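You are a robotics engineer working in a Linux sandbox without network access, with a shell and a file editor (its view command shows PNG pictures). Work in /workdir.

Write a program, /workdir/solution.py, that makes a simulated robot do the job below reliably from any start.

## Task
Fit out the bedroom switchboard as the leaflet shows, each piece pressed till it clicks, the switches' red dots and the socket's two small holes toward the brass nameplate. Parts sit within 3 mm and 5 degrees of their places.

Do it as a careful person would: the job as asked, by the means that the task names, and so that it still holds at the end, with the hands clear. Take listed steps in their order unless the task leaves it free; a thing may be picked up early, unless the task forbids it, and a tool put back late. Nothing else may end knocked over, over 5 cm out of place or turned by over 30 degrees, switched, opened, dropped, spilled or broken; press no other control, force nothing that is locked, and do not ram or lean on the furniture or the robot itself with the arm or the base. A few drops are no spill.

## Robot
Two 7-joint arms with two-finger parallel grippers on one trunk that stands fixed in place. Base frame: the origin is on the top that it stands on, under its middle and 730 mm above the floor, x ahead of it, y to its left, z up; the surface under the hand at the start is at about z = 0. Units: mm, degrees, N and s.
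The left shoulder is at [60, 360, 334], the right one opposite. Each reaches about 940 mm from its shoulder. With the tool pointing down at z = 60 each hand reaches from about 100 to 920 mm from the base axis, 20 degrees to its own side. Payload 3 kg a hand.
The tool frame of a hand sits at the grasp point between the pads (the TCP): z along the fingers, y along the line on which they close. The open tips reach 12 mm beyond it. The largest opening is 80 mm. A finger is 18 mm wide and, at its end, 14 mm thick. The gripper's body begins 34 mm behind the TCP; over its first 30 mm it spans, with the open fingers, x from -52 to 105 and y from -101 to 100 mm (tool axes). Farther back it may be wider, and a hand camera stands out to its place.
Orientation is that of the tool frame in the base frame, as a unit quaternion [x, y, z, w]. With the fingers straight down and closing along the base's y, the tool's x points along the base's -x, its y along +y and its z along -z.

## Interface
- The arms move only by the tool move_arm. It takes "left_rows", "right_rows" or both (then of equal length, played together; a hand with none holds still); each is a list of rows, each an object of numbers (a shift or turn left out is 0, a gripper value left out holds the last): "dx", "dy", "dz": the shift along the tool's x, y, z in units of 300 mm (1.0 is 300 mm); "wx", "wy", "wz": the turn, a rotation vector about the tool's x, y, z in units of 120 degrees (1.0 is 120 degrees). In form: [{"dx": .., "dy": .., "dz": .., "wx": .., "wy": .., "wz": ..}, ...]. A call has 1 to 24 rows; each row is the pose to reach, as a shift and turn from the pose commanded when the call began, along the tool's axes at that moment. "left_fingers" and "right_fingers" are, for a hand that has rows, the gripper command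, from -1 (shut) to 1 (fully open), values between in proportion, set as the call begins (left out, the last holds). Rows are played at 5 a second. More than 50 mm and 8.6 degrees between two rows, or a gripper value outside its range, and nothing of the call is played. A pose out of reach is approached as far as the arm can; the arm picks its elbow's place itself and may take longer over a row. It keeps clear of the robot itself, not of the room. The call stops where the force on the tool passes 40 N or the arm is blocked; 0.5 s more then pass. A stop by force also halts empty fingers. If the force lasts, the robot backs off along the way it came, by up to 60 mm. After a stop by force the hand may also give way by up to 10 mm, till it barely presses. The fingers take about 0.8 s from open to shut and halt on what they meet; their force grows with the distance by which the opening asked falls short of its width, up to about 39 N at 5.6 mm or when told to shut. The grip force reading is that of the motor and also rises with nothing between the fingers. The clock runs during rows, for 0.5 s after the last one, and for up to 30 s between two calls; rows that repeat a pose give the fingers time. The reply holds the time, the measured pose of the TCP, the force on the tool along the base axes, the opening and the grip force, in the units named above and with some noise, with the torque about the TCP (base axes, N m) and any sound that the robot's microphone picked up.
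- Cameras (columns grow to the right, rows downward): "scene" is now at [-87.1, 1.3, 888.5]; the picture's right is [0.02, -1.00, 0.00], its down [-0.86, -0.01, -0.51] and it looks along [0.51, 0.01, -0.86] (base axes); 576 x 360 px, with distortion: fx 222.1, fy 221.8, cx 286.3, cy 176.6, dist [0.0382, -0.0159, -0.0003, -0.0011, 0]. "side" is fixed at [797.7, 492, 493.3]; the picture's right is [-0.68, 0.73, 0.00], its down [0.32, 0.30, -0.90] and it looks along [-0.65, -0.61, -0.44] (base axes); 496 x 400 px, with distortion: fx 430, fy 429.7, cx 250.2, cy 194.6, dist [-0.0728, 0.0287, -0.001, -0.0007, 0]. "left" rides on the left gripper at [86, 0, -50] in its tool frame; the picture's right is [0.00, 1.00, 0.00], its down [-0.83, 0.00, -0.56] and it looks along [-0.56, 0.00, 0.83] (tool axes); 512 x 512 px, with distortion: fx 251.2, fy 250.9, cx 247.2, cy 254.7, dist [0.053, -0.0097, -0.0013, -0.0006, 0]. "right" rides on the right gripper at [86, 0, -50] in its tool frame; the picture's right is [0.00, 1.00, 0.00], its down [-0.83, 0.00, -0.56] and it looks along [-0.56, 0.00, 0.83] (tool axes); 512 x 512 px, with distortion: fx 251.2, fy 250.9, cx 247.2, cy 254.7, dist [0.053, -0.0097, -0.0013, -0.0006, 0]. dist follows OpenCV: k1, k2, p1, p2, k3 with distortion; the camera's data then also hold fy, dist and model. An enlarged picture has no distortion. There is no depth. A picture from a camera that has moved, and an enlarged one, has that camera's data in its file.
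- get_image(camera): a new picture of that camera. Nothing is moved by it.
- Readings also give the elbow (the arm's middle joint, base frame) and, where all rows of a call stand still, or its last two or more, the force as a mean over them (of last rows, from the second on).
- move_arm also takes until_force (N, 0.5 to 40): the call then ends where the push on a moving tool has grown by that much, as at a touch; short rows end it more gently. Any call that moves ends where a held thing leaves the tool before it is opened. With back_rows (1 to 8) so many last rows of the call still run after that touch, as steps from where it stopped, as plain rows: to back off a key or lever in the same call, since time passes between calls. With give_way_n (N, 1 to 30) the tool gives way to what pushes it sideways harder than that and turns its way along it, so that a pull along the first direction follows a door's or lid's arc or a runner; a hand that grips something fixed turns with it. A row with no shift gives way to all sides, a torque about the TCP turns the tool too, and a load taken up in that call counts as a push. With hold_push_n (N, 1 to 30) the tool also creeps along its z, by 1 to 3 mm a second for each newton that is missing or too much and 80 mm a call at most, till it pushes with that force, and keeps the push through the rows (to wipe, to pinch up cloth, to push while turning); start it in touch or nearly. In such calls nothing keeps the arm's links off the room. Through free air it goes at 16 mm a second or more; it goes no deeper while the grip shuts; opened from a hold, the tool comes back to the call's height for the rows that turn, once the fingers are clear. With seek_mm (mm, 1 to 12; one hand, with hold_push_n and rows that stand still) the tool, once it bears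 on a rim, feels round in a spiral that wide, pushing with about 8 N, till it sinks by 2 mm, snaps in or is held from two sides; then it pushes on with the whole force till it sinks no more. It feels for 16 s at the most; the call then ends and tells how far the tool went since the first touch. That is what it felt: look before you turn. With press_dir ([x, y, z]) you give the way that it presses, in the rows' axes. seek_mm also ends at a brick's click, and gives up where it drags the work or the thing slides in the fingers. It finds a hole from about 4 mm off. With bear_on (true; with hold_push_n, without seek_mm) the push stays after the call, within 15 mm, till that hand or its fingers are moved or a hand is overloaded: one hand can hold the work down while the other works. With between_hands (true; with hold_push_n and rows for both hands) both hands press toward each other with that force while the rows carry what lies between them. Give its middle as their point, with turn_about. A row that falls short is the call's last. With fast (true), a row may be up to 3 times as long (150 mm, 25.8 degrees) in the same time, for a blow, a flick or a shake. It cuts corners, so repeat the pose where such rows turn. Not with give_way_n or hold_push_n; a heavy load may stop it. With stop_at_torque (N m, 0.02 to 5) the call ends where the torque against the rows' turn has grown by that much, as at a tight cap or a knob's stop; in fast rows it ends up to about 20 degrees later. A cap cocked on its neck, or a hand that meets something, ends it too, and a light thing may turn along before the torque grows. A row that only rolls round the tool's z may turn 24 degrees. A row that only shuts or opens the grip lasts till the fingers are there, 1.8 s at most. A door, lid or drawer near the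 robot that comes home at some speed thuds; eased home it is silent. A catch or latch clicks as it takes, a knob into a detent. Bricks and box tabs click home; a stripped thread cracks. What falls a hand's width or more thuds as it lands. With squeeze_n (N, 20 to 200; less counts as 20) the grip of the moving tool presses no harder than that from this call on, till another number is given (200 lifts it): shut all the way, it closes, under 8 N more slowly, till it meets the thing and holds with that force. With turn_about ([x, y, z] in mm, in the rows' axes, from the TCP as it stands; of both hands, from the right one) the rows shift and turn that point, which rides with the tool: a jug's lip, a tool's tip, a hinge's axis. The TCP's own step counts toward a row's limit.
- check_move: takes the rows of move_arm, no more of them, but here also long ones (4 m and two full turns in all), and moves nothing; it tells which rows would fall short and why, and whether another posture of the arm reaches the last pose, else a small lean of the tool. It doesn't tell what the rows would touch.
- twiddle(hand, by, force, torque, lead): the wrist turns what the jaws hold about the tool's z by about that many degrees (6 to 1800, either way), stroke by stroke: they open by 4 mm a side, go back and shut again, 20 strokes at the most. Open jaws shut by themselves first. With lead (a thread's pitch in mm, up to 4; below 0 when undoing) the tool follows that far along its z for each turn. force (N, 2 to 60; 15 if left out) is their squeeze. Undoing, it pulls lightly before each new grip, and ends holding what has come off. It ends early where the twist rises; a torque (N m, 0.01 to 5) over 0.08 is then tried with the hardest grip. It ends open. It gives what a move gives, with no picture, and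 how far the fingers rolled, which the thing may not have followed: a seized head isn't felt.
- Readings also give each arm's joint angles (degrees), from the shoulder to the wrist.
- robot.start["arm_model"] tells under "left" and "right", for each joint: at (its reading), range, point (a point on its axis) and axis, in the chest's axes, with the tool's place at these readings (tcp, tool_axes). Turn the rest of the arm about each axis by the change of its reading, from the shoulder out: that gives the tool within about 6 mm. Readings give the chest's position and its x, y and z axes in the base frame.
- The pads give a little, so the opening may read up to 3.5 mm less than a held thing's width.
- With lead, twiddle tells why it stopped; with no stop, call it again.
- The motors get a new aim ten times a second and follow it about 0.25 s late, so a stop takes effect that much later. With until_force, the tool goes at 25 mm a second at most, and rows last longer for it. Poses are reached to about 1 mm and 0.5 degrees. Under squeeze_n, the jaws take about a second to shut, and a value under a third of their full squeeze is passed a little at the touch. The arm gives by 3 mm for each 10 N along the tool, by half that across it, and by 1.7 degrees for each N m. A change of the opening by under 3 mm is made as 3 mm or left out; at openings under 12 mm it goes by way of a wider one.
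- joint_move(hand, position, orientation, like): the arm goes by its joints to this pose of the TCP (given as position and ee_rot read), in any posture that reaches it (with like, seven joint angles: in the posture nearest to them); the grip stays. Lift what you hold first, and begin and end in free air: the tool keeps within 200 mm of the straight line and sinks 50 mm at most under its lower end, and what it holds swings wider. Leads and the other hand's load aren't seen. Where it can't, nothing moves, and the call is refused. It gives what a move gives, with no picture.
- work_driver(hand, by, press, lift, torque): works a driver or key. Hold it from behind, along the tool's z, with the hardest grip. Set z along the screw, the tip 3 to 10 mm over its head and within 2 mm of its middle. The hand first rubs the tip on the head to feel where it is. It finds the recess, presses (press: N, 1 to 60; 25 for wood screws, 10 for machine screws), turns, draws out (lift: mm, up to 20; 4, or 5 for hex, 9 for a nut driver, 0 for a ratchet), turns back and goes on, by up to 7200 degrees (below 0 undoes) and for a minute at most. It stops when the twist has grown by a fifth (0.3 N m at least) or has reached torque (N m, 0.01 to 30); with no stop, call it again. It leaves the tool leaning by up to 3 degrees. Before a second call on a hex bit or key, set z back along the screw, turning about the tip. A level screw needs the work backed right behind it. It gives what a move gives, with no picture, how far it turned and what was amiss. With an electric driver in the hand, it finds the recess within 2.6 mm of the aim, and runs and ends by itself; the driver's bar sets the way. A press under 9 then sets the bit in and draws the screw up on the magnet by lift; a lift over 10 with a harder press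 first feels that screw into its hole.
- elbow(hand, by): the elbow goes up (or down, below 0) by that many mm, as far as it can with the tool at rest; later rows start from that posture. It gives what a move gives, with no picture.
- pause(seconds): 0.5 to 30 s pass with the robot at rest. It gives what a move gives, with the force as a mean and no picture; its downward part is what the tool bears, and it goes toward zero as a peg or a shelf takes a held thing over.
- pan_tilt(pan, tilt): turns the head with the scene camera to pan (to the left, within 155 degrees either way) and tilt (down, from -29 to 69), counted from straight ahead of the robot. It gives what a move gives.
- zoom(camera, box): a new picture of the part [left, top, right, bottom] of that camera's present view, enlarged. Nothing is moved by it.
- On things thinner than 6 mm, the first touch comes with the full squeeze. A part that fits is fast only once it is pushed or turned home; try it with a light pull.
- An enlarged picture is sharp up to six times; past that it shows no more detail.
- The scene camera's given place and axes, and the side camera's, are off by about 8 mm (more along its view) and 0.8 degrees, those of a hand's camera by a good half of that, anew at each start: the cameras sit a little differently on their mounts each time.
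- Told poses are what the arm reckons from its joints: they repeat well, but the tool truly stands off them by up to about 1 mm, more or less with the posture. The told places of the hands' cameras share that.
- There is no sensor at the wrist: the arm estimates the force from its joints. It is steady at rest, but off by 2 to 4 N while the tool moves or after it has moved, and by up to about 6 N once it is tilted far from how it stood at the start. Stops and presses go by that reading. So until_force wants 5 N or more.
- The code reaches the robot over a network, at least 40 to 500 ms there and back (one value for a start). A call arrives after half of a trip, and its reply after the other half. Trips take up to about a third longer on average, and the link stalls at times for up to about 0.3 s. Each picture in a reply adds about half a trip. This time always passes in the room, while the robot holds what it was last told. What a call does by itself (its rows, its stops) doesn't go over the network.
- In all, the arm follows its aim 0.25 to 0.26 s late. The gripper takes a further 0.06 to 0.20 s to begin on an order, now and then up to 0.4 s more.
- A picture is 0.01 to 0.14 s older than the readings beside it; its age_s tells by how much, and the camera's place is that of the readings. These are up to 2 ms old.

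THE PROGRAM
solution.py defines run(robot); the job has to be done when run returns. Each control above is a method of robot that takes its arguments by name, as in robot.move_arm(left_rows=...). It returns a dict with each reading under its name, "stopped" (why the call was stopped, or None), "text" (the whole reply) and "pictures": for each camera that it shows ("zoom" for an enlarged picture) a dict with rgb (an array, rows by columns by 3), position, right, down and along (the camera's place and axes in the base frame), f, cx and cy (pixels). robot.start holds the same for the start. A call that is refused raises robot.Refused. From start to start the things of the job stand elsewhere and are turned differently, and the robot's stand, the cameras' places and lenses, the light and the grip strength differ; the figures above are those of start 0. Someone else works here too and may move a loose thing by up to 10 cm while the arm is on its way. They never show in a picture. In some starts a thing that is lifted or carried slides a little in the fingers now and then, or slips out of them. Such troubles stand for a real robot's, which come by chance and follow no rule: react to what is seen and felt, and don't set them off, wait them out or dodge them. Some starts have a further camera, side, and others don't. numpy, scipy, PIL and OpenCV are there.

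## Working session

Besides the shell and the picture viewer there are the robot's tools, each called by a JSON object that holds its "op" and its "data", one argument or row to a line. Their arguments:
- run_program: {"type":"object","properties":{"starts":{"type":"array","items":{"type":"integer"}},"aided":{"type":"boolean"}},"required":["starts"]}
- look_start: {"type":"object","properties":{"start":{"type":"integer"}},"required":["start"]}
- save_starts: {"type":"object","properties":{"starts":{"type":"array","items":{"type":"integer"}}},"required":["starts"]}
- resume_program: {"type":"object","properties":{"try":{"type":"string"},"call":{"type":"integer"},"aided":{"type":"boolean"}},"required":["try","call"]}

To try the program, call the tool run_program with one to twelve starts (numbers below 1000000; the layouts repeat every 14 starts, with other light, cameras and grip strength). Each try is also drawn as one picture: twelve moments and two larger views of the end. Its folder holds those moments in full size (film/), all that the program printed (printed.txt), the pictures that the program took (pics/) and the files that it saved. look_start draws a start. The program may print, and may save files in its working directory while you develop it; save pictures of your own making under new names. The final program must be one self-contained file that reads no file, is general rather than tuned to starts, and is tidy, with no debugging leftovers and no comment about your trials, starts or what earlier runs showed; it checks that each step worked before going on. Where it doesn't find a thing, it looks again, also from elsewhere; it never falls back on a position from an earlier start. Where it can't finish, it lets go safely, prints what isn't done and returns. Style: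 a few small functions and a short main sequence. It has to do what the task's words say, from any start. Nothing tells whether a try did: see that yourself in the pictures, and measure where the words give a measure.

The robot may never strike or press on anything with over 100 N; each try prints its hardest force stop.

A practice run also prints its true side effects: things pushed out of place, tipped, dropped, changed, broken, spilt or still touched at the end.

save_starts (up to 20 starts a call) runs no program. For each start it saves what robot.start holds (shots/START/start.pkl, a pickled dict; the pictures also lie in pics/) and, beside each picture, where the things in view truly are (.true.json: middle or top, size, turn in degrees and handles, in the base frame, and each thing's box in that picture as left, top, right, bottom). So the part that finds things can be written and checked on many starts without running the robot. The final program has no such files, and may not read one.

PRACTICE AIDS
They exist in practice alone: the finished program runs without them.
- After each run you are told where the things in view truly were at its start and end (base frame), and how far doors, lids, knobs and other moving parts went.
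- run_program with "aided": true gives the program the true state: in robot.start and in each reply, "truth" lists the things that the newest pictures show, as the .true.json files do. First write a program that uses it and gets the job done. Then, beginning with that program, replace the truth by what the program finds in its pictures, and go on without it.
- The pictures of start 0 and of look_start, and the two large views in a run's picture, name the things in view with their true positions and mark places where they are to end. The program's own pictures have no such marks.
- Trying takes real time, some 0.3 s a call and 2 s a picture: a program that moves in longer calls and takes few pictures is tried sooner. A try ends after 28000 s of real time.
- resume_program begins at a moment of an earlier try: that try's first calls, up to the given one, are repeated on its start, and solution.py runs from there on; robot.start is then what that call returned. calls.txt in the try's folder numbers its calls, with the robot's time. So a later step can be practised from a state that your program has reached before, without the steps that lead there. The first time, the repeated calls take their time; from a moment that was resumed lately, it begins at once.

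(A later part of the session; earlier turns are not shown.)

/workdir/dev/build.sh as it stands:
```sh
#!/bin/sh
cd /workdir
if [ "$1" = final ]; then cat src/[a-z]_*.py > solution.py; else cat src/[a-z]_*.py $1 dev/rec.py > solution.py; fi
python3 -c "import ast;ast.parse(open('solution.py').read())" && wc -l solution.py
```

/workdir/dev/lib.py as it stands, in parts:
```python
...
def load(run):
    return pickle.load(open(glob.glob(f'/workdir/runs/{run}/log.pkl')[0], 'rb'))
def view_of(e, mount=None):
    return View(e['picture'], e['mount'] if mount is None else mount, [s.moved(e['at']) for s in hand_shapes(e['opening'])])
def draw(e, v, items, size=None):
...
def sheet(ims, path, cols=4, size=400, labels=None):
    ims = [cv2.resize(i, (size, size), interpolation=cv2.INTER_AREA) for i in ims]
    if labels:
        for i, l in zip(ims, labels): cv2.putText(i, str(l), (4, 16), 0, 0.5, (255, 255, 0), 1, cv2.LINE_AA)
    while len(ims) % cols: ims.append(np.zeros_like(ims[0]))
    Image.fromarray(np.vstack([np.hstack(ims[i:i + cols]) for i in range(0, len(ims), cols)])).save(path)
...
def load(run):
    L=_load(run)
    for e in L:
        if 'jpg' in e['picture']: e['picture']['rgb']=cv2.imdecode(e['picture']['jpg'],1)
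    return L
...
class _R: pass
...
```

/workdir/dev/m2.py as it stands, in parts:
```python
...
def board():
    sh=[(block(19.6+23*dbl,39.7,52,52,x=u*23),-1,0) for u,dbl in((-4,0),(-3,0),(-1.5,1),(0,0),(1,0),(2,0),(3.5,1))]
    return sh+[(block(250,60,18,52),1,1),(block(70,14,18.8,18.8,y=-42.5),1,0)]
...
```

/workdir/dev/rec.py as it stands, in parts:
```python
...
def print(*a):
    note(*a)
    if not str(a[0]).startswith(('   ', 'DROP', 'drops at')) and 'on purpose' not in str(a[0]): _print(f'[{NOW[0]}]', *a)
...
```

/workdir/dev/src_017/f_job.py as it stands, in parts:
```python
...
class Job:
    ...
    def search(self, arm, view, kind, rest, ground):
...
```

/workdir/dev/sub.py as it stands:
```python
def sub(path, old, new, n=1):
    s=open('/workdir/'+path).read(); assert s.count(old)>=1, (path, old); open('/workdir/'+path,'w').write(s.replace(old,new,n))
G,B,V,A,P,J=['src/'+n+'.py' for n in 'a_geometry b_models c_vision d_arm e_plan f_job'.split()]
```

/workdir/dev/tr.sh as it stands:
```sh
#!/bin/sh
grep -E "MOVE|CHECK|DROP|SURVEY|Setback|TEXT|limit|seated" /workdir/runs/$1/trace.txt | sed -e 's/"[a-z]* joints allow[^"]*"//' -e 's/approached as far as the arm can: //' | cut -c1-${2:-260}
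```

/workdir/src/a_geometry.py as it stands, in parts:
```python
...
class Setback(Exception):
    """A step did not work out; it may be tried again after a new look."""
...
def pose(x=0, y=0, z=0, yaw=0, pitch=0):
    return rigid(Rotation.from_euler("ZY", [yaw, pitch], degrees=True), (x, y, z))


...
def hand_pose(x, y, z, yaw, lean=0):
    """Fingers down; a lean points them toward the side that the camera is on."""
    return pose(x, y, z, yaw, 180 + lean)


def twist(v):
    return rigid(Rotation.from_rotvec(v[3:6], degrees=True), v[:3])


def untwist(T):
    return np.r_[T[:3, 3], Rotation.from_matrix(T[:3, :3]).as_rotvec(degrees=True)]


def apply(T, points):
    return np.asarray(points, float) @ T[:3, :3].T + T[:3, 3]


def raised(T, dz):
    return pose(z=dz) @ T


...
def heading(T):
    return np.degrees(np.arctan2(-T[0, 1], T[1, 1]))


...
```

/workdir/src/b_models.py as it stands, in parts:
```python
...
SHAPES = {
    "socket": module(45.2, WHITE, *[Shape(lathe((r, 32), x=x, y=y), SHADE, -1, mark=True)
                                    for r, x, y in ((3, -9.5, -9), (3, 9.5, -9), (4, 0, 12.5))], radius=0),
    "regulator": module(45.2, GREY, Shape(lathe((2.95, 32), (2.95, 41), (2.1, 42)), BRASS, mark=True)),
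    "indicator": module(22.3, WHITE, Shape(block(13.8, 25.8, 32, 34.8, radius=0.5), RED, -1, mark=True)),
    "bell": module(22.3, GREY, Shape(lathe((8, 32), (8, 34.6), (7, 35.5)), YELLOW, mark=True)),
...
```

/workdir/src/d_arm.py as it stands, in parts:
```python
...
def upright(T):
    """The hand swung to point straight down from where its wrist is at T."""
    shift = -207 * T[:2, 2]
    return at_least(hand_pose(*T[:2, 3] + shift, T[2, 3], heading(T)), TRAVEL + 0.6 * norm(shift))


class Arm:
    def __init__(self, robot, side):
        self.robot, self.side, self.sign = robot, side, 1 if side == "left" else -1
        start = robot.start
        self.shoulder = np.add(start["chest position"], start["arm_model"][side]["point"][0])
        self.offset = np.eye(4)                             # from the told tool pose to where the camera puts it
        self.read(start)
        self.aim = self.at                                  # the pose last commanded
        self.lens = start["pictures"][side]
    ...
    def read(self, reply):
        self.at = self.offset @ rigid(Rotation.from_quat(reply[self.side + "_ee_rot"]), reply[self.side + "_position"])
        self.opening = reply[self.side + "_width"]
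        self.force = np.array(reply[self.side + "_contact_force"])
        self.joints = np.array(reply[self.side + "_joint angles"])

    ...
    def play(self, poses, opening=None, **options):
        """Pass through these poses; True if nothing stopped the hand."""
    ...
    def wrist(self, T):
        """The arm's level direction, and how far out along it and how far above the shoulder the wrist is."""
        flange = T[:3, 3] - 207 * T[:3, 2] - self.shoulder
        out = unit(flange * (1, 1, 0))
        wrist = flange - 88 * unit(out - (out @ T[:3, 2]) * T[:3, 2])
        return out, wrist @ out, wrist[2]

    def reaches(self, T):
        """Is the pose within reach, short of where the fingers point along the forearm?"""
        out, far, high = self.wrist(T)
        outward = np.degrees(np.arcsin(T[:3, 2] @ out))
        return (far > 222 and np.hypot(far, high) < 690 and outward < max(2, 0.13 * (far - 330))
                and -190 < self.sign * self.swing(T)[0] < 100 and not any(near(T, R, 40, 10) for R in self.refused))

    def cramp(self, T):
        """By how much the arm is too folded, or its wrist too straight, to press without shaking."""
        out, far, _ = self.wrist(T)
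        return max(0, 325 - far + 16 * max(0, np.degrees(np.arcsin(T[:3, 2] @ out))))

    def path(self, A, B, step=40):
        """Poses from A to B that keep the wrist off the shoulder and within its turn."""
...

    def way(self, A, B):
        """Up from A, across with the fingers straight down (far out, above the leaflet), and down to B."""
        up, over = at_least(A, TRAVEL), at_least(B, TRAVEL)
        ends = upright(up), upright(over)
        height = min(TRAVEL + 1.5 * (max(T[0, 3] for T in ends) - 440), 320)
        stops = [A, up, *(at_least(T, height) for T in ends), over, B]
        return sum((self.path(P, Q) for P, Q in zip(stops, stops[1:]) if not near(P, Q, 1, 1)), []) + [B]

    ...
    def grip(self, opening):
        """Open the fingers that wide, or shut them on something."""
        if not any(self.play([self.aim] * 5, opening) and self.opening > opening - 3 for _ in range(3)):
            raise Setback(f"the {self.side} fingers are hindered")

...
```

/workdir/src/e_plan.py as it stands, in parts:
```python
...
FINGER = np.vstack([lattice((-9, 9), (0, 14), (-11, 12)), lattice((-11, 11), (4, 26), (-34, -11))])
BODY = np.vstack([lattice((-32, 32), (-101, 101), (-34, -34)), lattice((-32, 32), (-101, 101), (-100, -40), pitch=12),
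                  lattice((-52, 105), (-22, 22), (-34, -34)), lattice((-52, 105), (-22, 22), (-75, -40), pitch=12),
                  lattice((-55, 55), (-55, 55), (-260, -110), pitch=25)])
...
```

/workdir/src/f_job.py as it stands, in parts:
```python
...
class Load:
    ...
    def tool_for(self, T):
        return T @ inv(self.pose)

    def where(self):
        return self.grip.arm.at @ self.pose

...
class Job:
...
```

View /tmp/low.png

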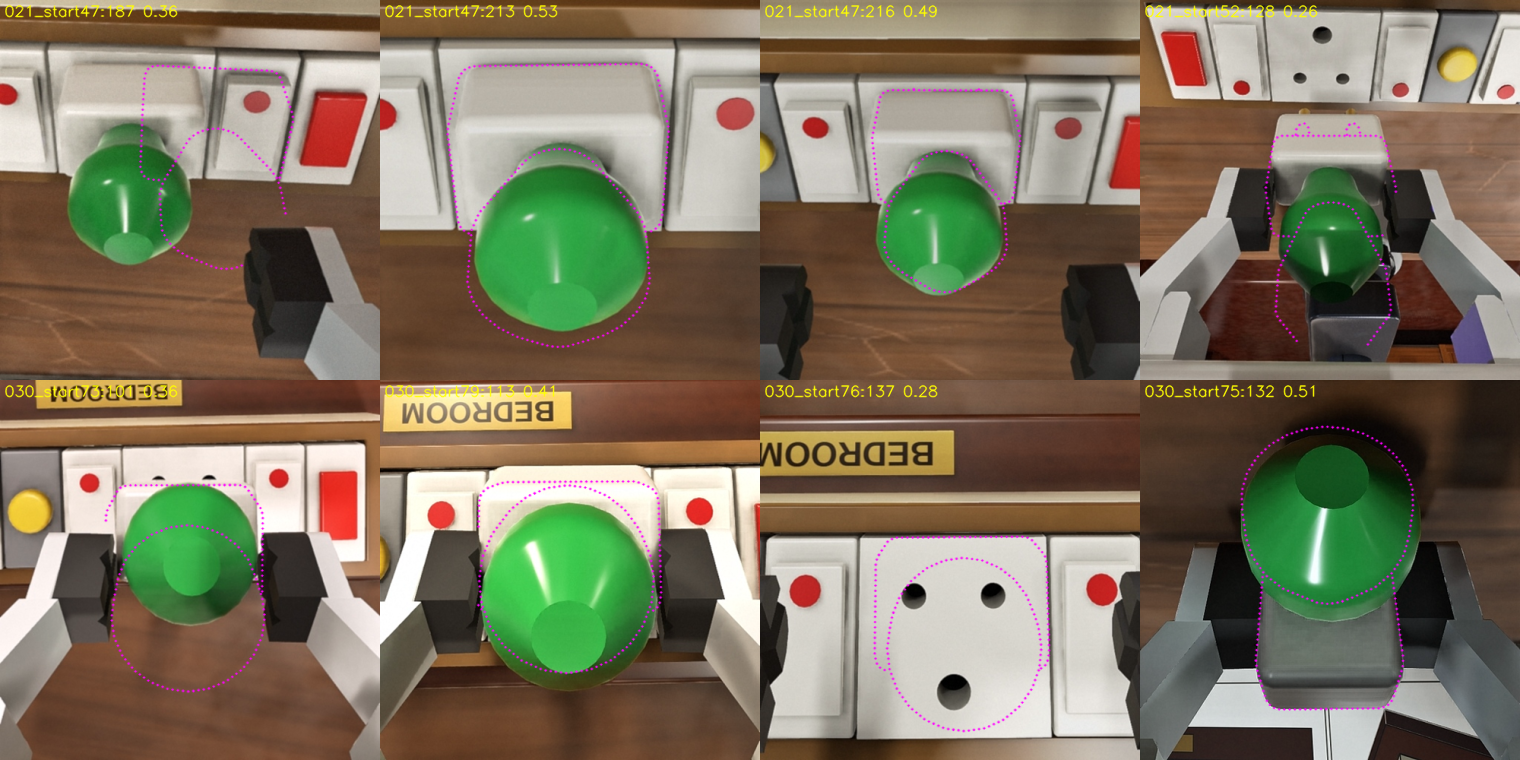

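```bash
cd /workdir && grep -hE "v128 " runs/021_start52/trace.txt | cut -c1-150; grep -hE "v101 " runs/030_start73/trace.txt | cut -c1-150; python3 - <<'EOF'
exec(open('/workdir/dev/lib.py').read())
import os
for d in sorted(glob.glob('/workdir/runs/0[123]*')):
    if not os.path.exists(d+'/trace.txt') or d.split('/')[-1][:3]<'017': continue
    for l in open(d+'/trace.txt'):
        if ('line_up' in l or 'set_down' in l) and 'moved' in l and ' board' not in l:
            import re
            m=re.search(r'v(\d+) (\S+) (\w+) sure ([\d.]+) moved \[(.*?)\]',l); g=np.array(m.group(5).split(),float)
            if float(m.group(4))>0.7 and (norm(g[:3])>2.5 or norm(g[3:])>3): print(d[-11:],m.group(1),m.group(3),m.group(4),g)
EOF
```

```text
[458 t838]   v128 line_up/look light sure 0.18 moved [ 0.1  0.1  1.1  0.1  0.1 -0.1] at [203.7  17.   89.7] -90.2
[458 t838]   v128 line_up/look light sure 0.94 moved [ 0.9 -0.1 11.4 -0.1 -4.6  0. ] at [201.7  17.   79.5] -90.4
[406 t737]   v101 line_up/look light sure 0.28 moved [-0.3 -0.9  1.7  0.1  0.3 -0.1] at [187.6 -45.4  90.2] 100.7
[406 t737]   v101 line_up/look light sure 0.86 moved [-0.7 -0.  13.9  0.   5.  -0.3] at [178.5 -46.   80.4] 100.9
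017_start15 34 regulator 0.95 [ 0.2 -0.2  6.   0.1 -0.6  0. ]
017_start20 57 switch 0.93 [ 0.1 -0.2  4.2  0.6 -0.5 -0.2]
017_start20 67 switch 0.95 [ 0.  -0.1  5.6 -0.  -0.1  0. ]
017_start25 33 regulator 0.99 [ 0.2 -0.   2.8 -0.  -0.6 -0. ]
017_start26 86 frame 0.92 [-0.3 -0.1  2.6 -0.   4.5  0.2]
018_start31 42 indicator 0.97 [-0.2 -0.1  4.7 -0.1 -0.1  0. ]
018_start31 43 indicator 0.90 [-0.3  0.1  4.4 -0.   3.4 -0. ]
018_start32 83 socket 0.95 [ 0.4 -0.   3.4  0.1  0.2 -0.2]
018_start33 30 socket 0.94 [ 0.2 -0.   5.2 -0.2 -0.7 -0.1]
018_start34 307 frame 0.80 [-3.7 -0.1  2.6  0.3  9.1 -0.5]
018_start34 322 knob 0.90 [-2.4 -0.   3.5 -0.   2.1  0. ]
018_start37 52 socket 0.94 [-0.2 -0.   4.2 -0.2 -2.6  0.1]
020_start41 84 switch 0.86 [ 0.2  0.2  2.8 -0.  -0.6  0. ]
021_start48 39 regulator 0.92 [-0.1 -0.1  5.5  0.  -0.4 -0. ]
021_start49 51 socket 0.95 [ 0.1  0.   4.   0.1 -0.   0. ]
021_start49 132 switch 0.97 [ 0.4  0.   2.6 -0.  -0.3  0. ]
021_start49 168 knob 0.80 [-1.2  0.2  1.  -0.1 -4.3  0. ]
021_start49 169 knob 0.82 [-1.   0.1  0.9 -0.1 -3.8  0. ]
021_start52 53 regulator 0.95 [-0.6 -0.1  6.2  0.  -2.1  0.1]
021_start52 128 light 0.94 [ 0.9 -0.1 11.4 -0.1 -4.6  0. ]
021_start52 147 light 0.98 [-0.6  0.3  1.3 -0.   3.5 -0. ]
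021_start53 50 regulator 0.98 [ 0.8  0.1  3.5 -0.1  1.   0.1]
021_start54 234 knob 0.79 [ 1.4  0.3 -0.9 -0.2  3.2  0. ]
026_start61 85 indicator 0.97 [ 0.4 -0.   3.1  0.1 -0.4 -0. ]
026_start61 101 switch 0.94 [ 0.3 -0.1  4.5  0.2 -3.7 -0.1]
026_start62 41 regulator 0.95 [-0.3  0.2  3.9 -0.2  0.3  0.2]
026_start62 54 bell 0.97 [ 0.1 -0.1  1.9 -0.2 -4.1  0.2]
026_start62 104 frame 0.72 [-0.2 -0.4  4.   0.3  0.1 -0.3]
026_start62 104 frame 0.93 [-0.1 -0.1  5.7  0.1 -1.   0.1]
026_start67 68 bell 1.00 [-1.  -0.1  3.8  0.2  3.  -0.2]
030_start68 77 indicator 0.98 [ 0.1 -0.   3.2 -0.1 -1.   0.1]
030_start70 108 frame 0.86 [-0.3 -0.1  1.5 -0.1  4.2  0.5]
030_start70 124 light 0.93 [-1.3  0.  -1.9  0.1 -8.1  0.1]
030_start72 116 switch 0.94 [ 0.6  0.4  4.3  0.2 -1.6 -0.3]
030_start73 101 light 0.86 [-0.7 -0.  13.9  0.   5.  -0.3]
030_start73 130 light 0.76 [-4.7 -0.3  3.  -0.3 -3.9  0.3]
030_start74 70 switch 0.97 [ 0.1 -0.2  3.6 -0.1 -0.4  0.2]
030_start74 113 light 0.90 [-2.3  0.3 -1.  -0.3 -9.8 -0.2]
030_start74 213 light 0.81 [-0.4 -0.1  1.5 -0.1  6.8  0.1]
030_start75 47 indicator 0.97 [-0.1  0.1  3.5  0.  -1.3  0. ]
030_start75 53 bell 1.00 [-0.3 -0.   5.9 -0.1 -0.3  0.1]
030_start75 63 switch 0.93 [-0.4 -0.   4.  -0.1 -0.7  0.1]
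030_start76 133 light 0.92 [-0.6 -0.2 -1.6  0.2 -5.6  0.1]
030_start77 49 indicator 0.81 [ 0.2 -0.   2.6  0.1  0.4 -0.1]
030_start77 176 switch 0.91 [ 0.3 -0.1  2.9 -0.1 -0.9  0.1]
030_start77 182 switch 0.97 [ 0.2 -0.   4.8  0.3  0.3 -0.2]
030_start77 212 knob 0.83 [-3.  -0.4  2.4  0.  -5.7 -0. ]
030_start77 213 knob 0.83 [-2.2 -0.2  1.8  0.1 -5.  -0. ]
030_start79 105 knob 0.88 [-2.5 -0.2  2.   0.1 -7.2 -0. ]
030_start79 111 light 0.91 [ 0.2 -0.  -1.6  0.2 -4.3  0.2]
030_start79 113 light 0.94 [ 0.2 -0.   0.9  0.  10.5  0. ]
```

```bash
cd /workdir && cat > dev/low2.py <<'EOF'
exec(open('/workdir/dev/lib.py').read())
ims,lab=[],[]
for a in sys.argv[2:]:
    run,n=a.split(':'); e=load(run)[int(n)]; v=view_of(e); name=sys.argv[1]
    fs=[f for f in e['fits'] if f['name']==name]
    for T,s in ((fs[0]['guess'],0),(fs[-1]['T'],fs[-1]['sure'])):
        ims.append(draw(e,v,[(SHAPES[name],T)],500)); lab.append(f'{a} {s:.2f}')
    print(a,e['why'],[round(f['sure'],2) for f in fs], np.degrees(np.arcsin(e['at'][2,0])).round())
sheet(ims,'/tmp/low.png',4,380,lab)
EOF
python3 dev/low2.py knob 030_start77:212 030_start79:105 021_start49:168 021_start54:234; grep -A22 -E "v105 " runs/030_start79/trace.txt | cut -c1-140 | head -24
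```

```text
030_start77:212 line_up/look [np.float64(0.76), np.float64(0.83)] -5.0
030_start79:105 line_up/look [np.float64(0.68), np.float64(0.88)] -6.0
021_start49:168 line_up/look [np.float64(0.77), np.float64(0.8)] -3.0
021_start54:234 line_up/look [np.float64(0.79), np.float64(0.79)] 0.0
[385 t725]   v105 line_up/look knob sure 0.68 moved [-0.3 -0.   0.2 -0.  -0.8  0. ] at [ 196.6 -154.6   89.1] 116.2
[385 t725]   v105 line_up/look knob sure 0.88 moved [-2.5 -0.2  2.   0.1 -7.2 -0. ] at [ 198.2 -158.1   87.4] 116.2
[385 t725]   v105 line_up/look board8 sure 0.83 moved [-1.6  0.5 -0.7 -0.  -0.  -0.8] at [203.5 -76.3  -0.6] -94.2
[386 t729]     at glide [-0.2  0.9 24.3] [-0.3 -0.9 -1.7]  
[387 t730]     at feel [-0.2 -0.1 13.7] [0.  0.1 0. ]  
[388 t730]   v106 line_up/look knob sure 0.84 moved [-0.  -0.1 -0.1  0.  -0.2  0. ] at [ 197.1 -156.7   77.4] 115.7
[388 t730]   v106 line_up/look board8 sure 0.85 moved [ 0.6  0.1  0.3 -0.1 -0.1  0.3] at [202.8 -75.6  -0.1] -93.9
[389 t732]     at settle [ 0.7 -0.  12.1] [ 0.   0.2 -0.2]  
[390 t733]     at settle [-0.1 -0.2 11.8] [-0.6  0.2 -0.3]  
[391 t735]     stopped: row 5 (left hand): TOUCH | heard: None [197.7, -156.4, 86.0] [-0.7, 1.0, 1.5] 29.6
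[391 t735]     at feel [-0.1  0.1  9.4] [-0.7  1.   1.5]  
[392 t736]     at feel [-0.2  0.3  3.4] [-1.4  1.   4.6]  
[393 t738]     at press [-0.1  0.3  3.3] [-1.4  2.6  7.1]  
[394 t739]     at press [0.  0.3 2. ] [-1.5  3.3  9.1]  
[395 t740]     at press [0.2 0.3 1.3] [-1.9  5.2 13.3]  
[396 t742]     stopped:  | heard: snap [197.8, -156.3, 76.6] [-2.6, 6.4, 14.4] 28.8
[396 t742]     at press [-0.1  0.2 -0. ] [-2.6  6.4 14.4] CLICK [ 27  29 128 -26  31]
[400 t747]   v107 press/look board8 sure 0.85 moved [ 0.2  0.3  0.4 -0.1 -0.   0.2] at [202.5 -75.3   0.4] -93.7
[400 t747]   v107 press/look knob sure 0.93 moved [ 0.2  0.1 -0.2  0.1  0.  -0. ] at [ 197.4 -155.9   63.8] 116.3
[400 t747]   v107 press/look knob sure 0.94 moved [ 0.3 -0.2 -0.5  0.  -0.  -0. ] at [ 197.4 -156.1   63.5] 116.3
[400 t747] MOVE light [ 388.6 -418.1   10.6] right w36.2 yaw 2 lean 38 -> seat -4 lean 37 tilt 0>0 0s [ 33 -20] [-32 -17]
[406 t763]   v108 pick/look light sure 0.97 moved [ 0.3  0.2  0.1  0.  -0.1  0. ] at [ 388.9 -417.9   10.7] 91.9
[408 t767]   v109 pick/look light sure 1.00 moved [ 0.1  0.3 -0.   0.1 -0.3 -0. ] at [ 389.  -417.6   10.6] 91.9
[411 t770]   v110 pick/look light sure 0.99 moved [ 0.5 -0.2 -0.7  0.  -0.   0.2] at [ 389.  -417.8   11. ] 91.7
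```

View /tmp/low.png

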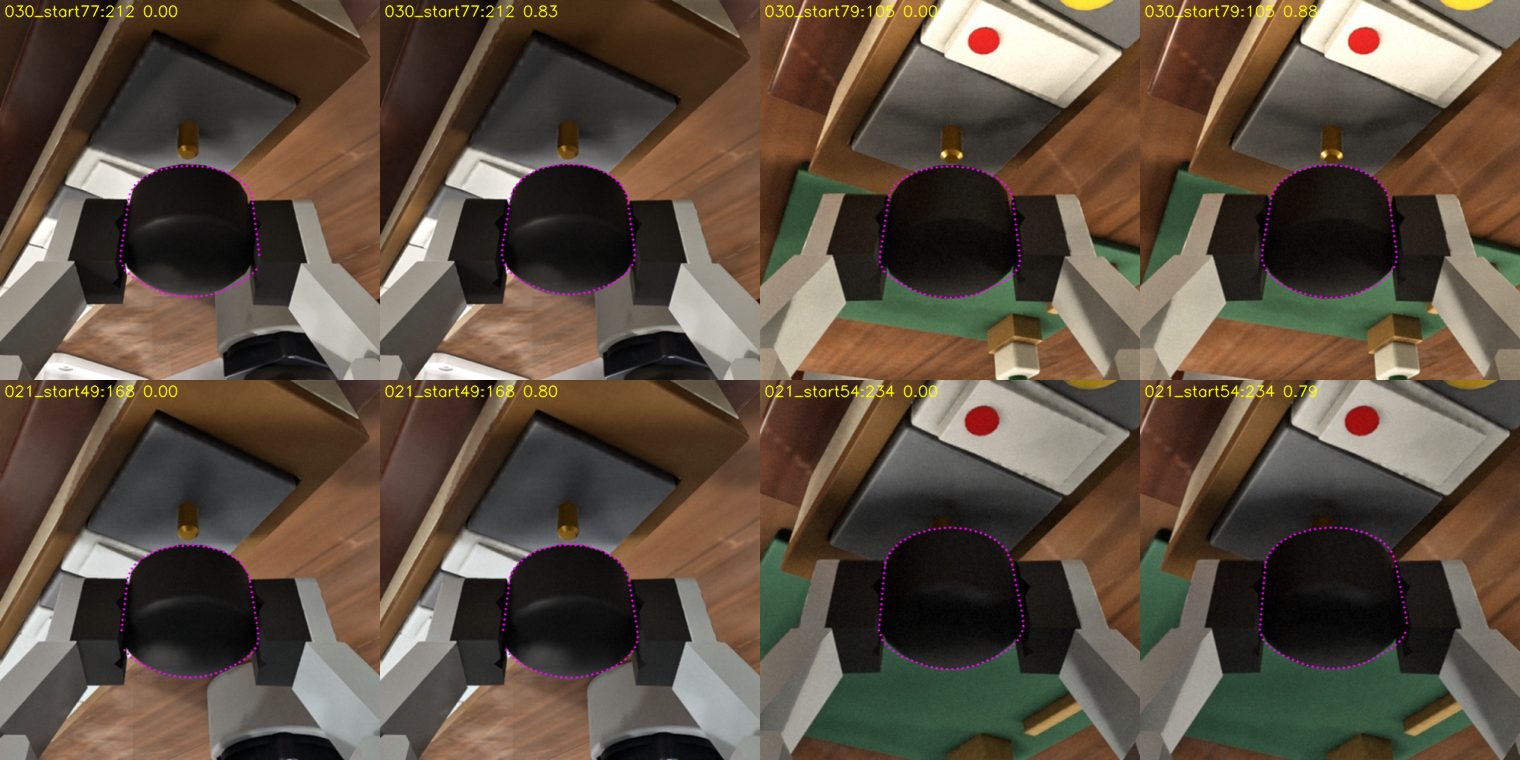

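```bash
cd /workdir && python3 - <<'EOF'
exec(open('/workdir/dev/lib.py').read())
import os,re
rows=[]
for d in sorted(glob.glob('/workdir/runs/0[123]*')):
    if not os.path.exists(d+'/trace.txt') or d.split('/')[-1][:3]<'018': continue
    prev=None
    for l in open(d+'/trace.txt'):
        m=re.search(r'v(\d+) (\S+) (\w+) sure ([\d.]+) moved \[(.*?)\]',l)
        if not m or not ('line_up' in l or 'set_down' in l) or ' board' in l: prev=None; continue
        g=np.array(m.group(5).split(),float)
        if prev and prev[0]==m.group(1): rows.append((m.group(3),prev[1],float(m.group(4)),d[-11:],m.group(1),g[[0,2,4]]))
        prev=(m.group(1),float(m.group(4)))
for r in sorted(rows,key=lambda r:(r[0],r[1])):
    if r[2]>r[1]+0.1: print(*r)
print(len(rows))
EOF
```

```text
bell 0.23 1.0 030_start75 53 [-0.3  5.9 -0.3]
bell 0.32 1.0 026_start67 68 [-1.   3.8  3. ]
bell 0.79 0.97 026_start62 54 [ 0.1  1.9 -4.1]
frame 0.12 0.5 020_start43 190 [-5.1 -8.4  5.8]
frame 0.54 0.8 018_start34 307 [-3.7  2.6  9.1]
frame 0.72 0.93 026_start62 104 [-0.1  5.7 -1. ]
indicator 0.35 0.98 030_start68 77 [ 0.1  3.2 -1. ]
indicator 0.39 0.97 018_start31 42 [-0.2  4.7 -0.1]
indicator 0.4 0.97 030_start75 47 [-0.1  3.5 -1.3]
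indicator 0.45 0.9 018_start31 43 [-0.3  4.4  3.4]
indicator 0.76 0.89 026_start63 62 [ 0.3 -0.1 -1.8]
knob 0.43 0.9 018_start34 322 [-2.4  3.5  2.1]
knob 0.68 0.88 030_start79 105 [-2.5  2.  -7.2]
light 0.18 0.94 021_start52 128 [ 0.9 11.4 -4.6]
light 0.28 0.86 030_start73 101 [-0.7 13.9  5. ]
light 0.49 0.94 030_start79 113 [ 0.2  0.9 10.5]
light 0.5 0.92 030_start76 133 [-0.6 -1.6 -5.6]
light 0.59 0.9 030_start74 113 [-2.3 -1.  -9.8]
light 0.63 0.91 030_start79 111 [ 0.2 -1.6 -4.3]
light 0.65 0.81 030_start74 213 [-0.4  1.5  6.8]
light 0.73 0.98 021_start52 147 [-0.6  1.3  3.5]
light 0.75 0.93 030_start70 124 [-1.3 -1.9 -8.1]
light 0.76 0.89 026_start57 114 [-1.2  0.3 -0.7]
regulator 0.28 0.95 021_start52 53 [-0.6  6.2 -2.1]
regulator 0.41 0.92 021_start48 39 [-0.1  5.5 -0.4]
regulator 0.45 0.98 021_start53 50 [0.8 3.5 1. ]
regulator 0.6 0.95 026_start62 41 [-0.3  3.9  0.3]
socket 0.2 0.95 021_start49 51 [ 0.1  4.  -0. ]
socket 0.27 0.94 018_start33 30 [ 0.2  5.2 -0.7]
socket 0.33 0.94 018_start37 52 [-0.2  4.2 -2.6]
socket 0.43 0.68 018_start35 63 [-1.2 -0.9  4.5]
socket 0.76 0.87 018_start32 55 [ 0.   0.3 -0.6]
switch 0.2 0.94 030_start72 116 [ 0.6  4.3 -1.6]
switch 0.35 0.97 030_start77 182 [0.2 4.8 0.3]
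switch 0.41 0.86 020_start41 84 [ 0.2  2.8 -0.6]
switch 0.41 0.94 026_start61 101 [ 0.3  4.5 -3.7]
switch 0.43 0.93 030_start75 63 [-0.4  4.  -0.7]
switch 0.46 0.97 030_start74 70 [ 0.1  3.6 -0.4]
62
```

```bash
cd /workdir && dev/tr.sh 030_start75 210 | tail -32; grep -E "thud" runs/030_start75/trace.txt | cut -c1-170
```

```text
[384 t748] MOVE knob [345. -60.   0.] left w29.7 yaw -60 lean -0 -> seat 120 lean -0 tilt 0>0 0s [-30 -16] [ 30 -22]
[413 t798] MOVE light [ 385.9 -457.4    9.9] right w36.2 yaw -9 lean 38 -> seat 0 lean 38 tilt 0>0 0s [ 48 -34] [-12  -6]
[425 t830] Setback: the right hand did not arrive (stopped in row 21 (right hand): the held thing left the tool; the commanded pose is now the measured one).
[434 t852]     TEXT [] [0.1, -36.2, -0.1, 142.9, 0.0, 73.3, -0.2] [-39.1, -24.0, -20.1, 153.6, -10.4, 49.6, -21.0]
[455 t893] SURVEY 7s v119-129 light [350 -69  18] t90 (true t90 off 0)
[455 t893] MOVE light [383.3 -71.9  18.2] left w24.2 yaw -4 lean -8 -> [345.1 -77.6   5.5] -90 lean 53 tilt 90>30 5s [-27 -15] [16 21]
[466 t921] Setback: the light has slid too far in the fingers.
[473 t938]     TEXT [] [0.1, -36.2, -0.1, 142.8, -0.2, 73.3, 0.0] [-37.2, -24.6, -21.8, 153.9, -11.9, 49.4, -19.5]
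[487 t970] SURVEY 2s v133-138 light [344 -74  19] t104 (true t105 off 1)
[487 t970] MOVE light [366.7 -50.8  27.5] left w24.2 yaw -135 lean 22 -> [335.  180.2  15.8] -180 lean -37 tilt 104>45 5s [33 13] [-23 -12]
[511 t1029]     TEXT [] [0.2, -36.2, -0.1, 142.9, -0.1, 73.2, 0.1] [-35.9, -24.6, -23.2, 153.6, -12.4, 49.8, -19.2]
[523 t1052] SURVEY 4s v143-149 light [294 183  27] t91 (true t90 off 1)
[523 t1052] MOVE light [327.4 181.7  27.2] right w24.2 yaw -2 lean -31 -> [345.  -55.4   1.4] 90 lean 52 tilt 91>8 5s [15 23] [-24 -13]
[535 t1086] Setback: the right hand did not arrive (stopped in row 14 (right hand): the held thing left the tool; the commanded pose is now the measured one).
[583 t1180] SURVEY 39s v153-176  MISSING ['light'] [('light', (-104.0, 613.0, -717.0), 88)]
[583 t1180] Setback: no light was found.
[607 t1289]     TEXT [] [-0.2, -36.2, 0.2, 142.9, 0.1, 73.1, 0.1] [-5.0, -36.5, -53.7, 151.9, -34.8, 57.1, -1.8]
[631 t1330] SURVEY 46s v177-199  MISSING ['light'] [('light', (-104.0, 613.0, -717.0), 88)]
[631 t1330] Setback: no light was found.
[676 t1469] SURVEY 46s v200-222  MISSING ['light'] [('light', (-104.0, 613.0, -717.0), 88)]
[676 t1469] Setback: no light was found.
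[703 t1578]     TEXT [] [-0.2, -36.1, 0.1, 142.8, 0.0, 73.3, -0.3] [-4.1, -37.2, -54.6, 151.7, -35.7, 57.8, -1.3]
[727 t1617] SURVEY 48s v223-246  MISSING ['light'] [('light', (-104.0, 613.0, -717.0), 88)]
[727 t1617] Setback: no light was found.
[777 t1770] SURVEY 49s v247-273  MISSING ['light'] [('light', (-104.0, 613.0, -717.0), 88)]
[777 t1770] Setback: no light was found.
[779 t1805]     TEXT [] [-0.1, -36.2, 0.0, 142.8, 0.1, 73.4, -0.2] [-2.9, -38.4, -55.6, 151.7, -37.2, 58.5, 0.0]
[824 t1908] SURVEY 45s v274-297  MISSING ['light'] [('light', (-104.0, 613.0, -717.0), 88)]
[824 t1908] Setback: no light was found.
[863 t2046]     TEXT [] [-44.9, -23.4, -14.4, 153.9, -7.8, 48.8, -23.0] [0.2, -35.9, -0.1, 142.5, -0.2, 73.5, 0.3]
[875 t2056] SURVEY 47s v298-321  MISSING ['light'] [('light', (-104.0, 613.0, -717.0), 88)]
[875 t2056] Setback: no light was found.
[425 t830]     stopped: row 21 (right hand): the held thing left the tool | heard: thud [337.3, -57.4, 209.1] [-1.3, -0.4, 3.3] 0.0
[535 t1086]     stopped: row 14 (right hand): the held thing left the tool | heard: thud [249.8, 157.4, 208.2] [-1.1, 0.0, 1.3] 0.0
[536 t1088]     stopped:  | heard: thud, thud [249.8, 157.4, 208.2] [-1.1, 0.1, 1.3] 0.0
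```

```bash
cd /workdir && for d in 017 018 020 026 027; do echo "== $d"; grep -A5 "def upright" dev/src_$d/d_arm.py; grep "^TRAVEL" dev/src_$d/*.py; done; grep -h thud runs/0[123]*/trace.txt | grep "left the tool" | sed 's/.*thud[^[]*\[//' | awk -F'[],]' '{printf "%d ", $3}'
```

```text
== 017
def upright(T):
    """The hand swung to point straight down from where its wrist is at T."""
    shift = -207 * T[:2, 2]
    return hand_pose(*T[:2, 3] + shift, max(T[2, 3], TRAVEL + 0.6 * norm(shift)), heading(T))


dev/src_017/d_arm.py:TRAVEL = 135                            # height of the grasp point on its way across the table
== 018
def upright(T):
    """The hand swung to point straight down from where its wrist is at T."""
    shift = -207 * T[:2, 2]
    return hand_pose(*T[:2, 3] + shift, max(T[2, 3], TRAVEL + 0.6 * norm(shift)), heading(T))


dev/src_018/d_arm.py:TRAVEL = 135                            # height of the grasp point on its way across the table
== 020
def upright(T):
    """The hand swung to point straight down from where its wrist is at T."""
    shift = -207 * T[:2, 2]
    return hand_pose(*T[:2, 3] + shift, max(T[2, 3], TRAVEL + 0.6 * norm(shift)), heading(T))


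dev/src_020/d_arm.py:TRAVEL = 135                            # height of the grasp point on its way across the table
== 026
def upright(T):
    """The hand swung to point straight down from where its wrist is at T."""
    shift = -207 * T[:2, 2]
    return hand_pose(*T[:2, 3] + shift, max(T[2, 3], TRAVEL + 0.6 * norm(shift)), heading(T))


dev/src_026/d_arm.py:TRAVEL = 135                            # height of the grasp point on its way across the table
== 027
def upright(T):
    """The hand swung to point straight down from where its wrist is at T."""
    shift = -207 * T[:2, 2]
    return hand_pose(*T[:2, 3] + shift, max(T[2, 3], TRAVEL + 0.6 * norm(shift)), heading(T))


dev/src_027/d_arm.py:TRAVEL = 135                            # height of the grasp point on its way across the table
182 122 142 183 195 166 195 135 134 220 83 209 208 123 134 149 150 138 
```

```bash
cd /workdir && cat > /tmp/e2.py <<'EOF'
exec(open('/workdir/dev/sub.py').read())
s=open('/workdir/'+A).read()
i=s.index('def upright(T):'); j=s.index('class Arm:')
open('/workdir/'+A,'w').write(s[:i]+s[j:])
sub(A,'''    def way(self, A, B):''','''    def upright(self, T):
        """The hand swung to point straight down: about the grasp point where there is room, else about the wrist."""
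        U = hand_pose(*T[:3, 3], heading(T))
        roomy = self.reaches(U) and not self.cramp(U) and norm(U[:2, 3] - self.shoulder[:2] * (1, -1)) > 230
        return U if roomy else pose(*-207 * T[:2, 2]) @ U

    def way(self, A, B):''')
sub(A,'ends = upright(up), upright(over)','ends = self.upright(up), self.upright(over)')
EOF
python3 /tmp/e2.py; cat dev/drop.py; cat dev/kin.py | head -50; grep -n "upright\|route(" dev/*.py
```

```text
# ---- forced drops (development only)
DROPS = {}
_pick0 = Job.pick
def _pick(self, piece, grip, place):
    if 'rng' not in DROPS:
        DROPS['rng'] = rng = np.random.default_rng(int(abs(self.board[0, 3] * 1000 + self.board[1, 3] * 77)))
        DROPS['steps'] = {int(rng.choice([7, 7, 7, 7, 7, 8, 9, 9, 9, 1, 3, 6]))}
        print('drops at', DROPS['steps'])
    rng, origin = DROPS['rng'], piece.pose
    if not _pick0(self, piece, grip, place): return False
    if self.done in DROPS['steps']:
        DROPS['steps'].remove(self.done); arm = grip.arm
        if piece.kind == 'frame' and rng.random() < 0.2:
            h = relief(self.ground * 0, self.scene())
            for _ in range(200):
                a = rng.uniform(0, 2 * np.pi); c = origin[:3, 3]
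                T = pose(*c + rng.uniform(50, 100) * np.array([np.cos(a), np.sin(a), 0]), rng.uniform(-30, 30)) @ pose(*-c) @ origin
                if not under(h, apply(T, lattice((-130, 130), (-35, 35), (0, 0)))).any() and workable(grip, Place(T), SHAPES['frame'], relief(self.ground, self.scene()), self.arms): break
            arm.travel(self.load.tool_for(raised(T, 25))); arm.feel(self.load.tool_for(raised(T, -16)), 6, 2)
            print('DROP (moved) frame', self.load.where()[:3, 3], heading(T))
            arm.play([arm.aim] * 5, 76); arm.play(arm.path(arm.aim, raised(arm.aim, 60))); arm.play([arm.aim] * 6, 0)
            raise Setback('dropped on purpose')
        way = arm.way(arm.aim, self.load.tool_for(raised(place.pose, 45)))
        k = 4 if rng.random() < 0.8 else int(rng.integers(3, max(4, len(way) - 2)))
        sway = 2 if piece.kind == 'frame' else 6
        tw = twist(np.r_[0, 0, 0, rng.uniform(-sway, sway, 2), 0])
        arm.play(way[:k] + [way[k - 1] @ tw])
        print('DROP', piece.kind, arm.at[:3, 3], f'row {k} of {len(way)}')
        more = [T @ tw for T in way[k:k + 3]]
        arm.play(more + more[-1:] * 3, grip.width + 14); arm.play([arm.aim] * 6, 0)
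        raise Setback('dropped on purpose')
    return True
Job.pick = _pick
exec(open('/workdir/dev/lib.py').read())
import re
S0=pickle.load(open('/workdir/shots/0/start.pkl','rb'))
def fk(side,q):
    m=S0['arm_model'][side]; T=np.eye(4); ax=[];pt=[]
    for a,p,at,v in zip(m['axis'],m['point'],m['at'],q):
        a=unit(np.array(a)); p=np.array(p)+(0,0,334); ax.append(T[:3,:3]@a); pt.append(apply(T,p))
        T=T@pose(*p)@twist(np.r_[0,0,0,a*(v-at)])@pose(*-p)
    E=rigid(Rotation.from_matrix(np.array(m['tool_axes']).T),np.array(m['tcp'])+(0,0,334)); T=T@E
    ax=np.array(ax);pt=np.array(pt)
    return T,np.vstack([np.cross(ax,T[:3,3]-pt).T/1000,ax.T]),pt
def ik(side,T,j3,j5):
    def f(q):
        g=untwist(inv(T)@fk(side,q)[0]); return np.r_[g[:3],5*g[3:],.5*(q[2]-j3),.1*(q[4]-j5)]
    out=T[:2,3]-(60,360 if side=='left' else -360); b=np.degrees(np.arctan2(out[1],out[0]))
    return min((least_squares(f,[b-j3,10,j3,150,j5,20,y]) for y in (-100,40)),key=lambda r:r.cost).x
def feats(side,q):
    T,Jc,pt=fk(side,q); C=Jc@np.diag(1/np.array([4500,4500,3500,3500,2000,2000,2000.]))@Jc.T
    K=np.linalg.inv(C[:3,:3])/1000; Kf=np.linalg.inv(C)[:3,:3]/1000
    W=Jc.copy(); W[3:]*=0.3
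    return dict(smin=np.linalg.svd(W)[1][-1], kz=K[2,2], kmax=np.linalg.eigvalsh(K)[-1], kfmax=np.linalg.eigvalsh(Kf)[-1], kfz=Kf[2,2], cz=1/C[2,2]/1000, dq=np.degrees(norm(np.linalg.pinv(Jc)[:,2]))/1000)
if __name__=='__main__':
    np.set_printoptions(precision=1)
    for side,q in (('left',[16.4,10,38.1,162.4,-30.6,10.9,-17.4]),('right',[2.9,12.6,54.7,158.7,-36,24.7,2.4]),('right',[10.6,12.7,49.6,157.3,-31.7,25.8,3.6])):
        print(fk(side,q)[0][:3,3],{k:round(v,3) for k,v in feats(side,q).items()})
    rows=[]
    for d in sorted(glob.glob('runs/02[016]*/state.pkl')):
        ERR,SN=pickle.load(open(d,'rb')); cur=[]
        moves=[(int(re.match(r'\[(\d+)',l).group(1)),re.findall(r'\[ *(-?\d+) +(-?\d+)\]',l)[-2:]) for l in open(d[:-9]+'trace.txt') if ' MOVE ' in l]
        for e in ERR:
            if e['why']=='insert/press': cur.append(e)
            elif cur:
                nxt=[m for m in moves if 0<m[0]-cur[-1]['call']<8]
                if nxt:
                    side=cur[-1]['side']; j3,j5=map(int,nxt[0][1][side=='right']); q=ik(side,cur[-1]['at'],j3,j5)
                    wob=max(norm((b['at']-a['at'])[:2,3]) for a,b in zip(cur,cur[1:])) if len(cur)>1 else 0
                    fz=[c['force'][2] for c in cur]; back=min(np.diff(fz[:-1])) if len(fz)>2 else 9
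                    rows.append(dict(run=d[5:16],call=cur[0]['call'],side=side,q=q,wob=wob,back=back,stop=sum(not c['ok'] for c in cur),fz=np.array(fz),**feats(side,q)))
                cur=[]
    pickle.dump(rows,open('/tmp/presses.pkl','wb'))
    for k in ('smin','kz','kmax','kfmax','kfz','cz','dq'): print(k,np.round(np.percentile([r[k] for r in rows],[0,5,25,50,75,95,100]),3).tolist())
dev/cm.py:18:        stops = [A, up, upright(up), upright(over), over, T]
```

```bash
cd /workdir && cat > dev/way_test.py <<'EOF'
exec(open('/workdir/dev/lib.py').read())
r=_R(); r.start=pickle.load(open('/workdir/shots/0/start.pkl','rb')); arms={s:Arm(r,s) for s in ('left','right')}
HAND=np.vstack([BODY,FINGER+(0,40,0),FINGER*(1,-1,1)-(0,40,0)])
res=[]
for d in sorted(glob.glob('/workdir/runs/'+sys.argv[1])):
    ERR,SN=pickle.load(open(d+'/state.pkl','rb'))
    for e in ERR:
        if e['why']!='travel/glide' or not e['ok']: continue
        a=arms[e['side']]; W=[e['before']]+a.way(e['before'],e['aim'])
        g=np.array([untwist(inv(P)@Q) for P,Q in zip(W,W[1:])])
        clear=min((p[:,2]-np.where((p[:,0]>460)&(abs(p[:,1])<280),np.minimum(10+1.5*(p[:,0]-460),268),-99)).min() for p in (apply(T,HAND) for T in W[1:-1] or W))
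        other=min(norm(apply(T,HAND)[:,:2]-a.shoulder[:2]*(1,-1),axis=1).min() for T in W)
        far=min(a.wrist(T)[1] for T in W)
        res.append((norm(g[:,:3],axis=1).max(),norm(g[:,3:],axis=1).max(),clear,other,far,len(W)-e['n'],max(T[2,3] for T in W) if max(W[0][2,3],W[-1][2,3])<136 else 135))
        if clear<10 or other<110: print(d[-11:],e['call'],e['before'][:3,3],e['aim'][:3,3],round(clear),round(other))
print(np.percentile(res,[0,1,50,90,99,100],axis=0))
EOF
time python3 dev/way_test.py '030_start7[0-9]' | tail -30
```

```text
030_start71 341 [372.19 290.18 250.94] [462.76 220.55  80.57] -6 604
030_start71 349 [462.81 221.88  15.75] [345.24   0.25  60.32] -27 353
030_start73 457 [380.16  -5.9   29.73] [357.36 181.92  94.04] 2 321
030_start77 187 [350.63 -88.71  18.31] [379.06 239.63  70.82] -70 326
030_start77 194 [379.3  240.31  71.86] [260.  690.2 260. ] -38 606
[[  0.02   0.17 -70.39 116.54 202.02  -3.   135.  ]
 [  0.08   0.93  30.83 125.81 217.19  -2.   135.  ]
 [ 38.22   6.67 222.54 376.09 242.05   1.   135.  ]
 [ 39.75   6.88 334.65 738.39 355.79   2.   135.  ]
 [ 40.11   6.99 347.   864.92 426.16   2.   282.66]
 [ 41.68   7.05 347.   893.46 578.25   5.   320.  ]]
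real	0m28.646s
user	0m28.050s
sys	0m0.231s
```

```bash
cd /workdir && cat > dev/drop2.py <<'EOF'

# ---- forced drops (development only)
DROPS = {}
_pick0 = Job.pick
def _pick(self, piece, grip, place):
    if 'rng' not in DROPS:
        DROPS['rng'] = rng = np.random.default_rng(int(abs(self.board[0, 3] * 1000 + self.board[1, 3] * 77)))
        DROPS['steps'] = {s for s, p in ((7, .4), (8, .7), (9, .8)) if rng.random() < p}
        print('drops at', DROPS['steps'])
    rng = DROPS['rng']
    if not _pick0(self, piece, grip, place): return False
    if self.done in DROPS['steps']:
        DROPS['steps'].remove(self.done); arm = grip.arm
        way = arm.way(arm.aim, self.load.tool_for(raised(place.pose, 45)))
        k = int(rng.integers(2, max(3, len(way) - 2)))
        sway = 2 if piece.kind == 'frame' else 5
        tw = twist(np.r_[0, 0, 0, rng.uniform(-sway, sway, 2), 0])
        arm.play(way[:k] + [way[k - 1] @ tw])
        print('DROP', piece.kind, arm.at[:3, 3], f'row {k} of {len(way)}')
        more = [T @ tw for T in way[k:k + 3]]
        arm.play(more + more[-1:] * 3, grip.width + 14); arm.play([arm.aim] * 6, 0)
        raise Setback('dropped on purpose')
    return True
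Job.pick = _pick
EOF
dev/build.sh dev/drop2.py
```

```text
1416 solution.py
```

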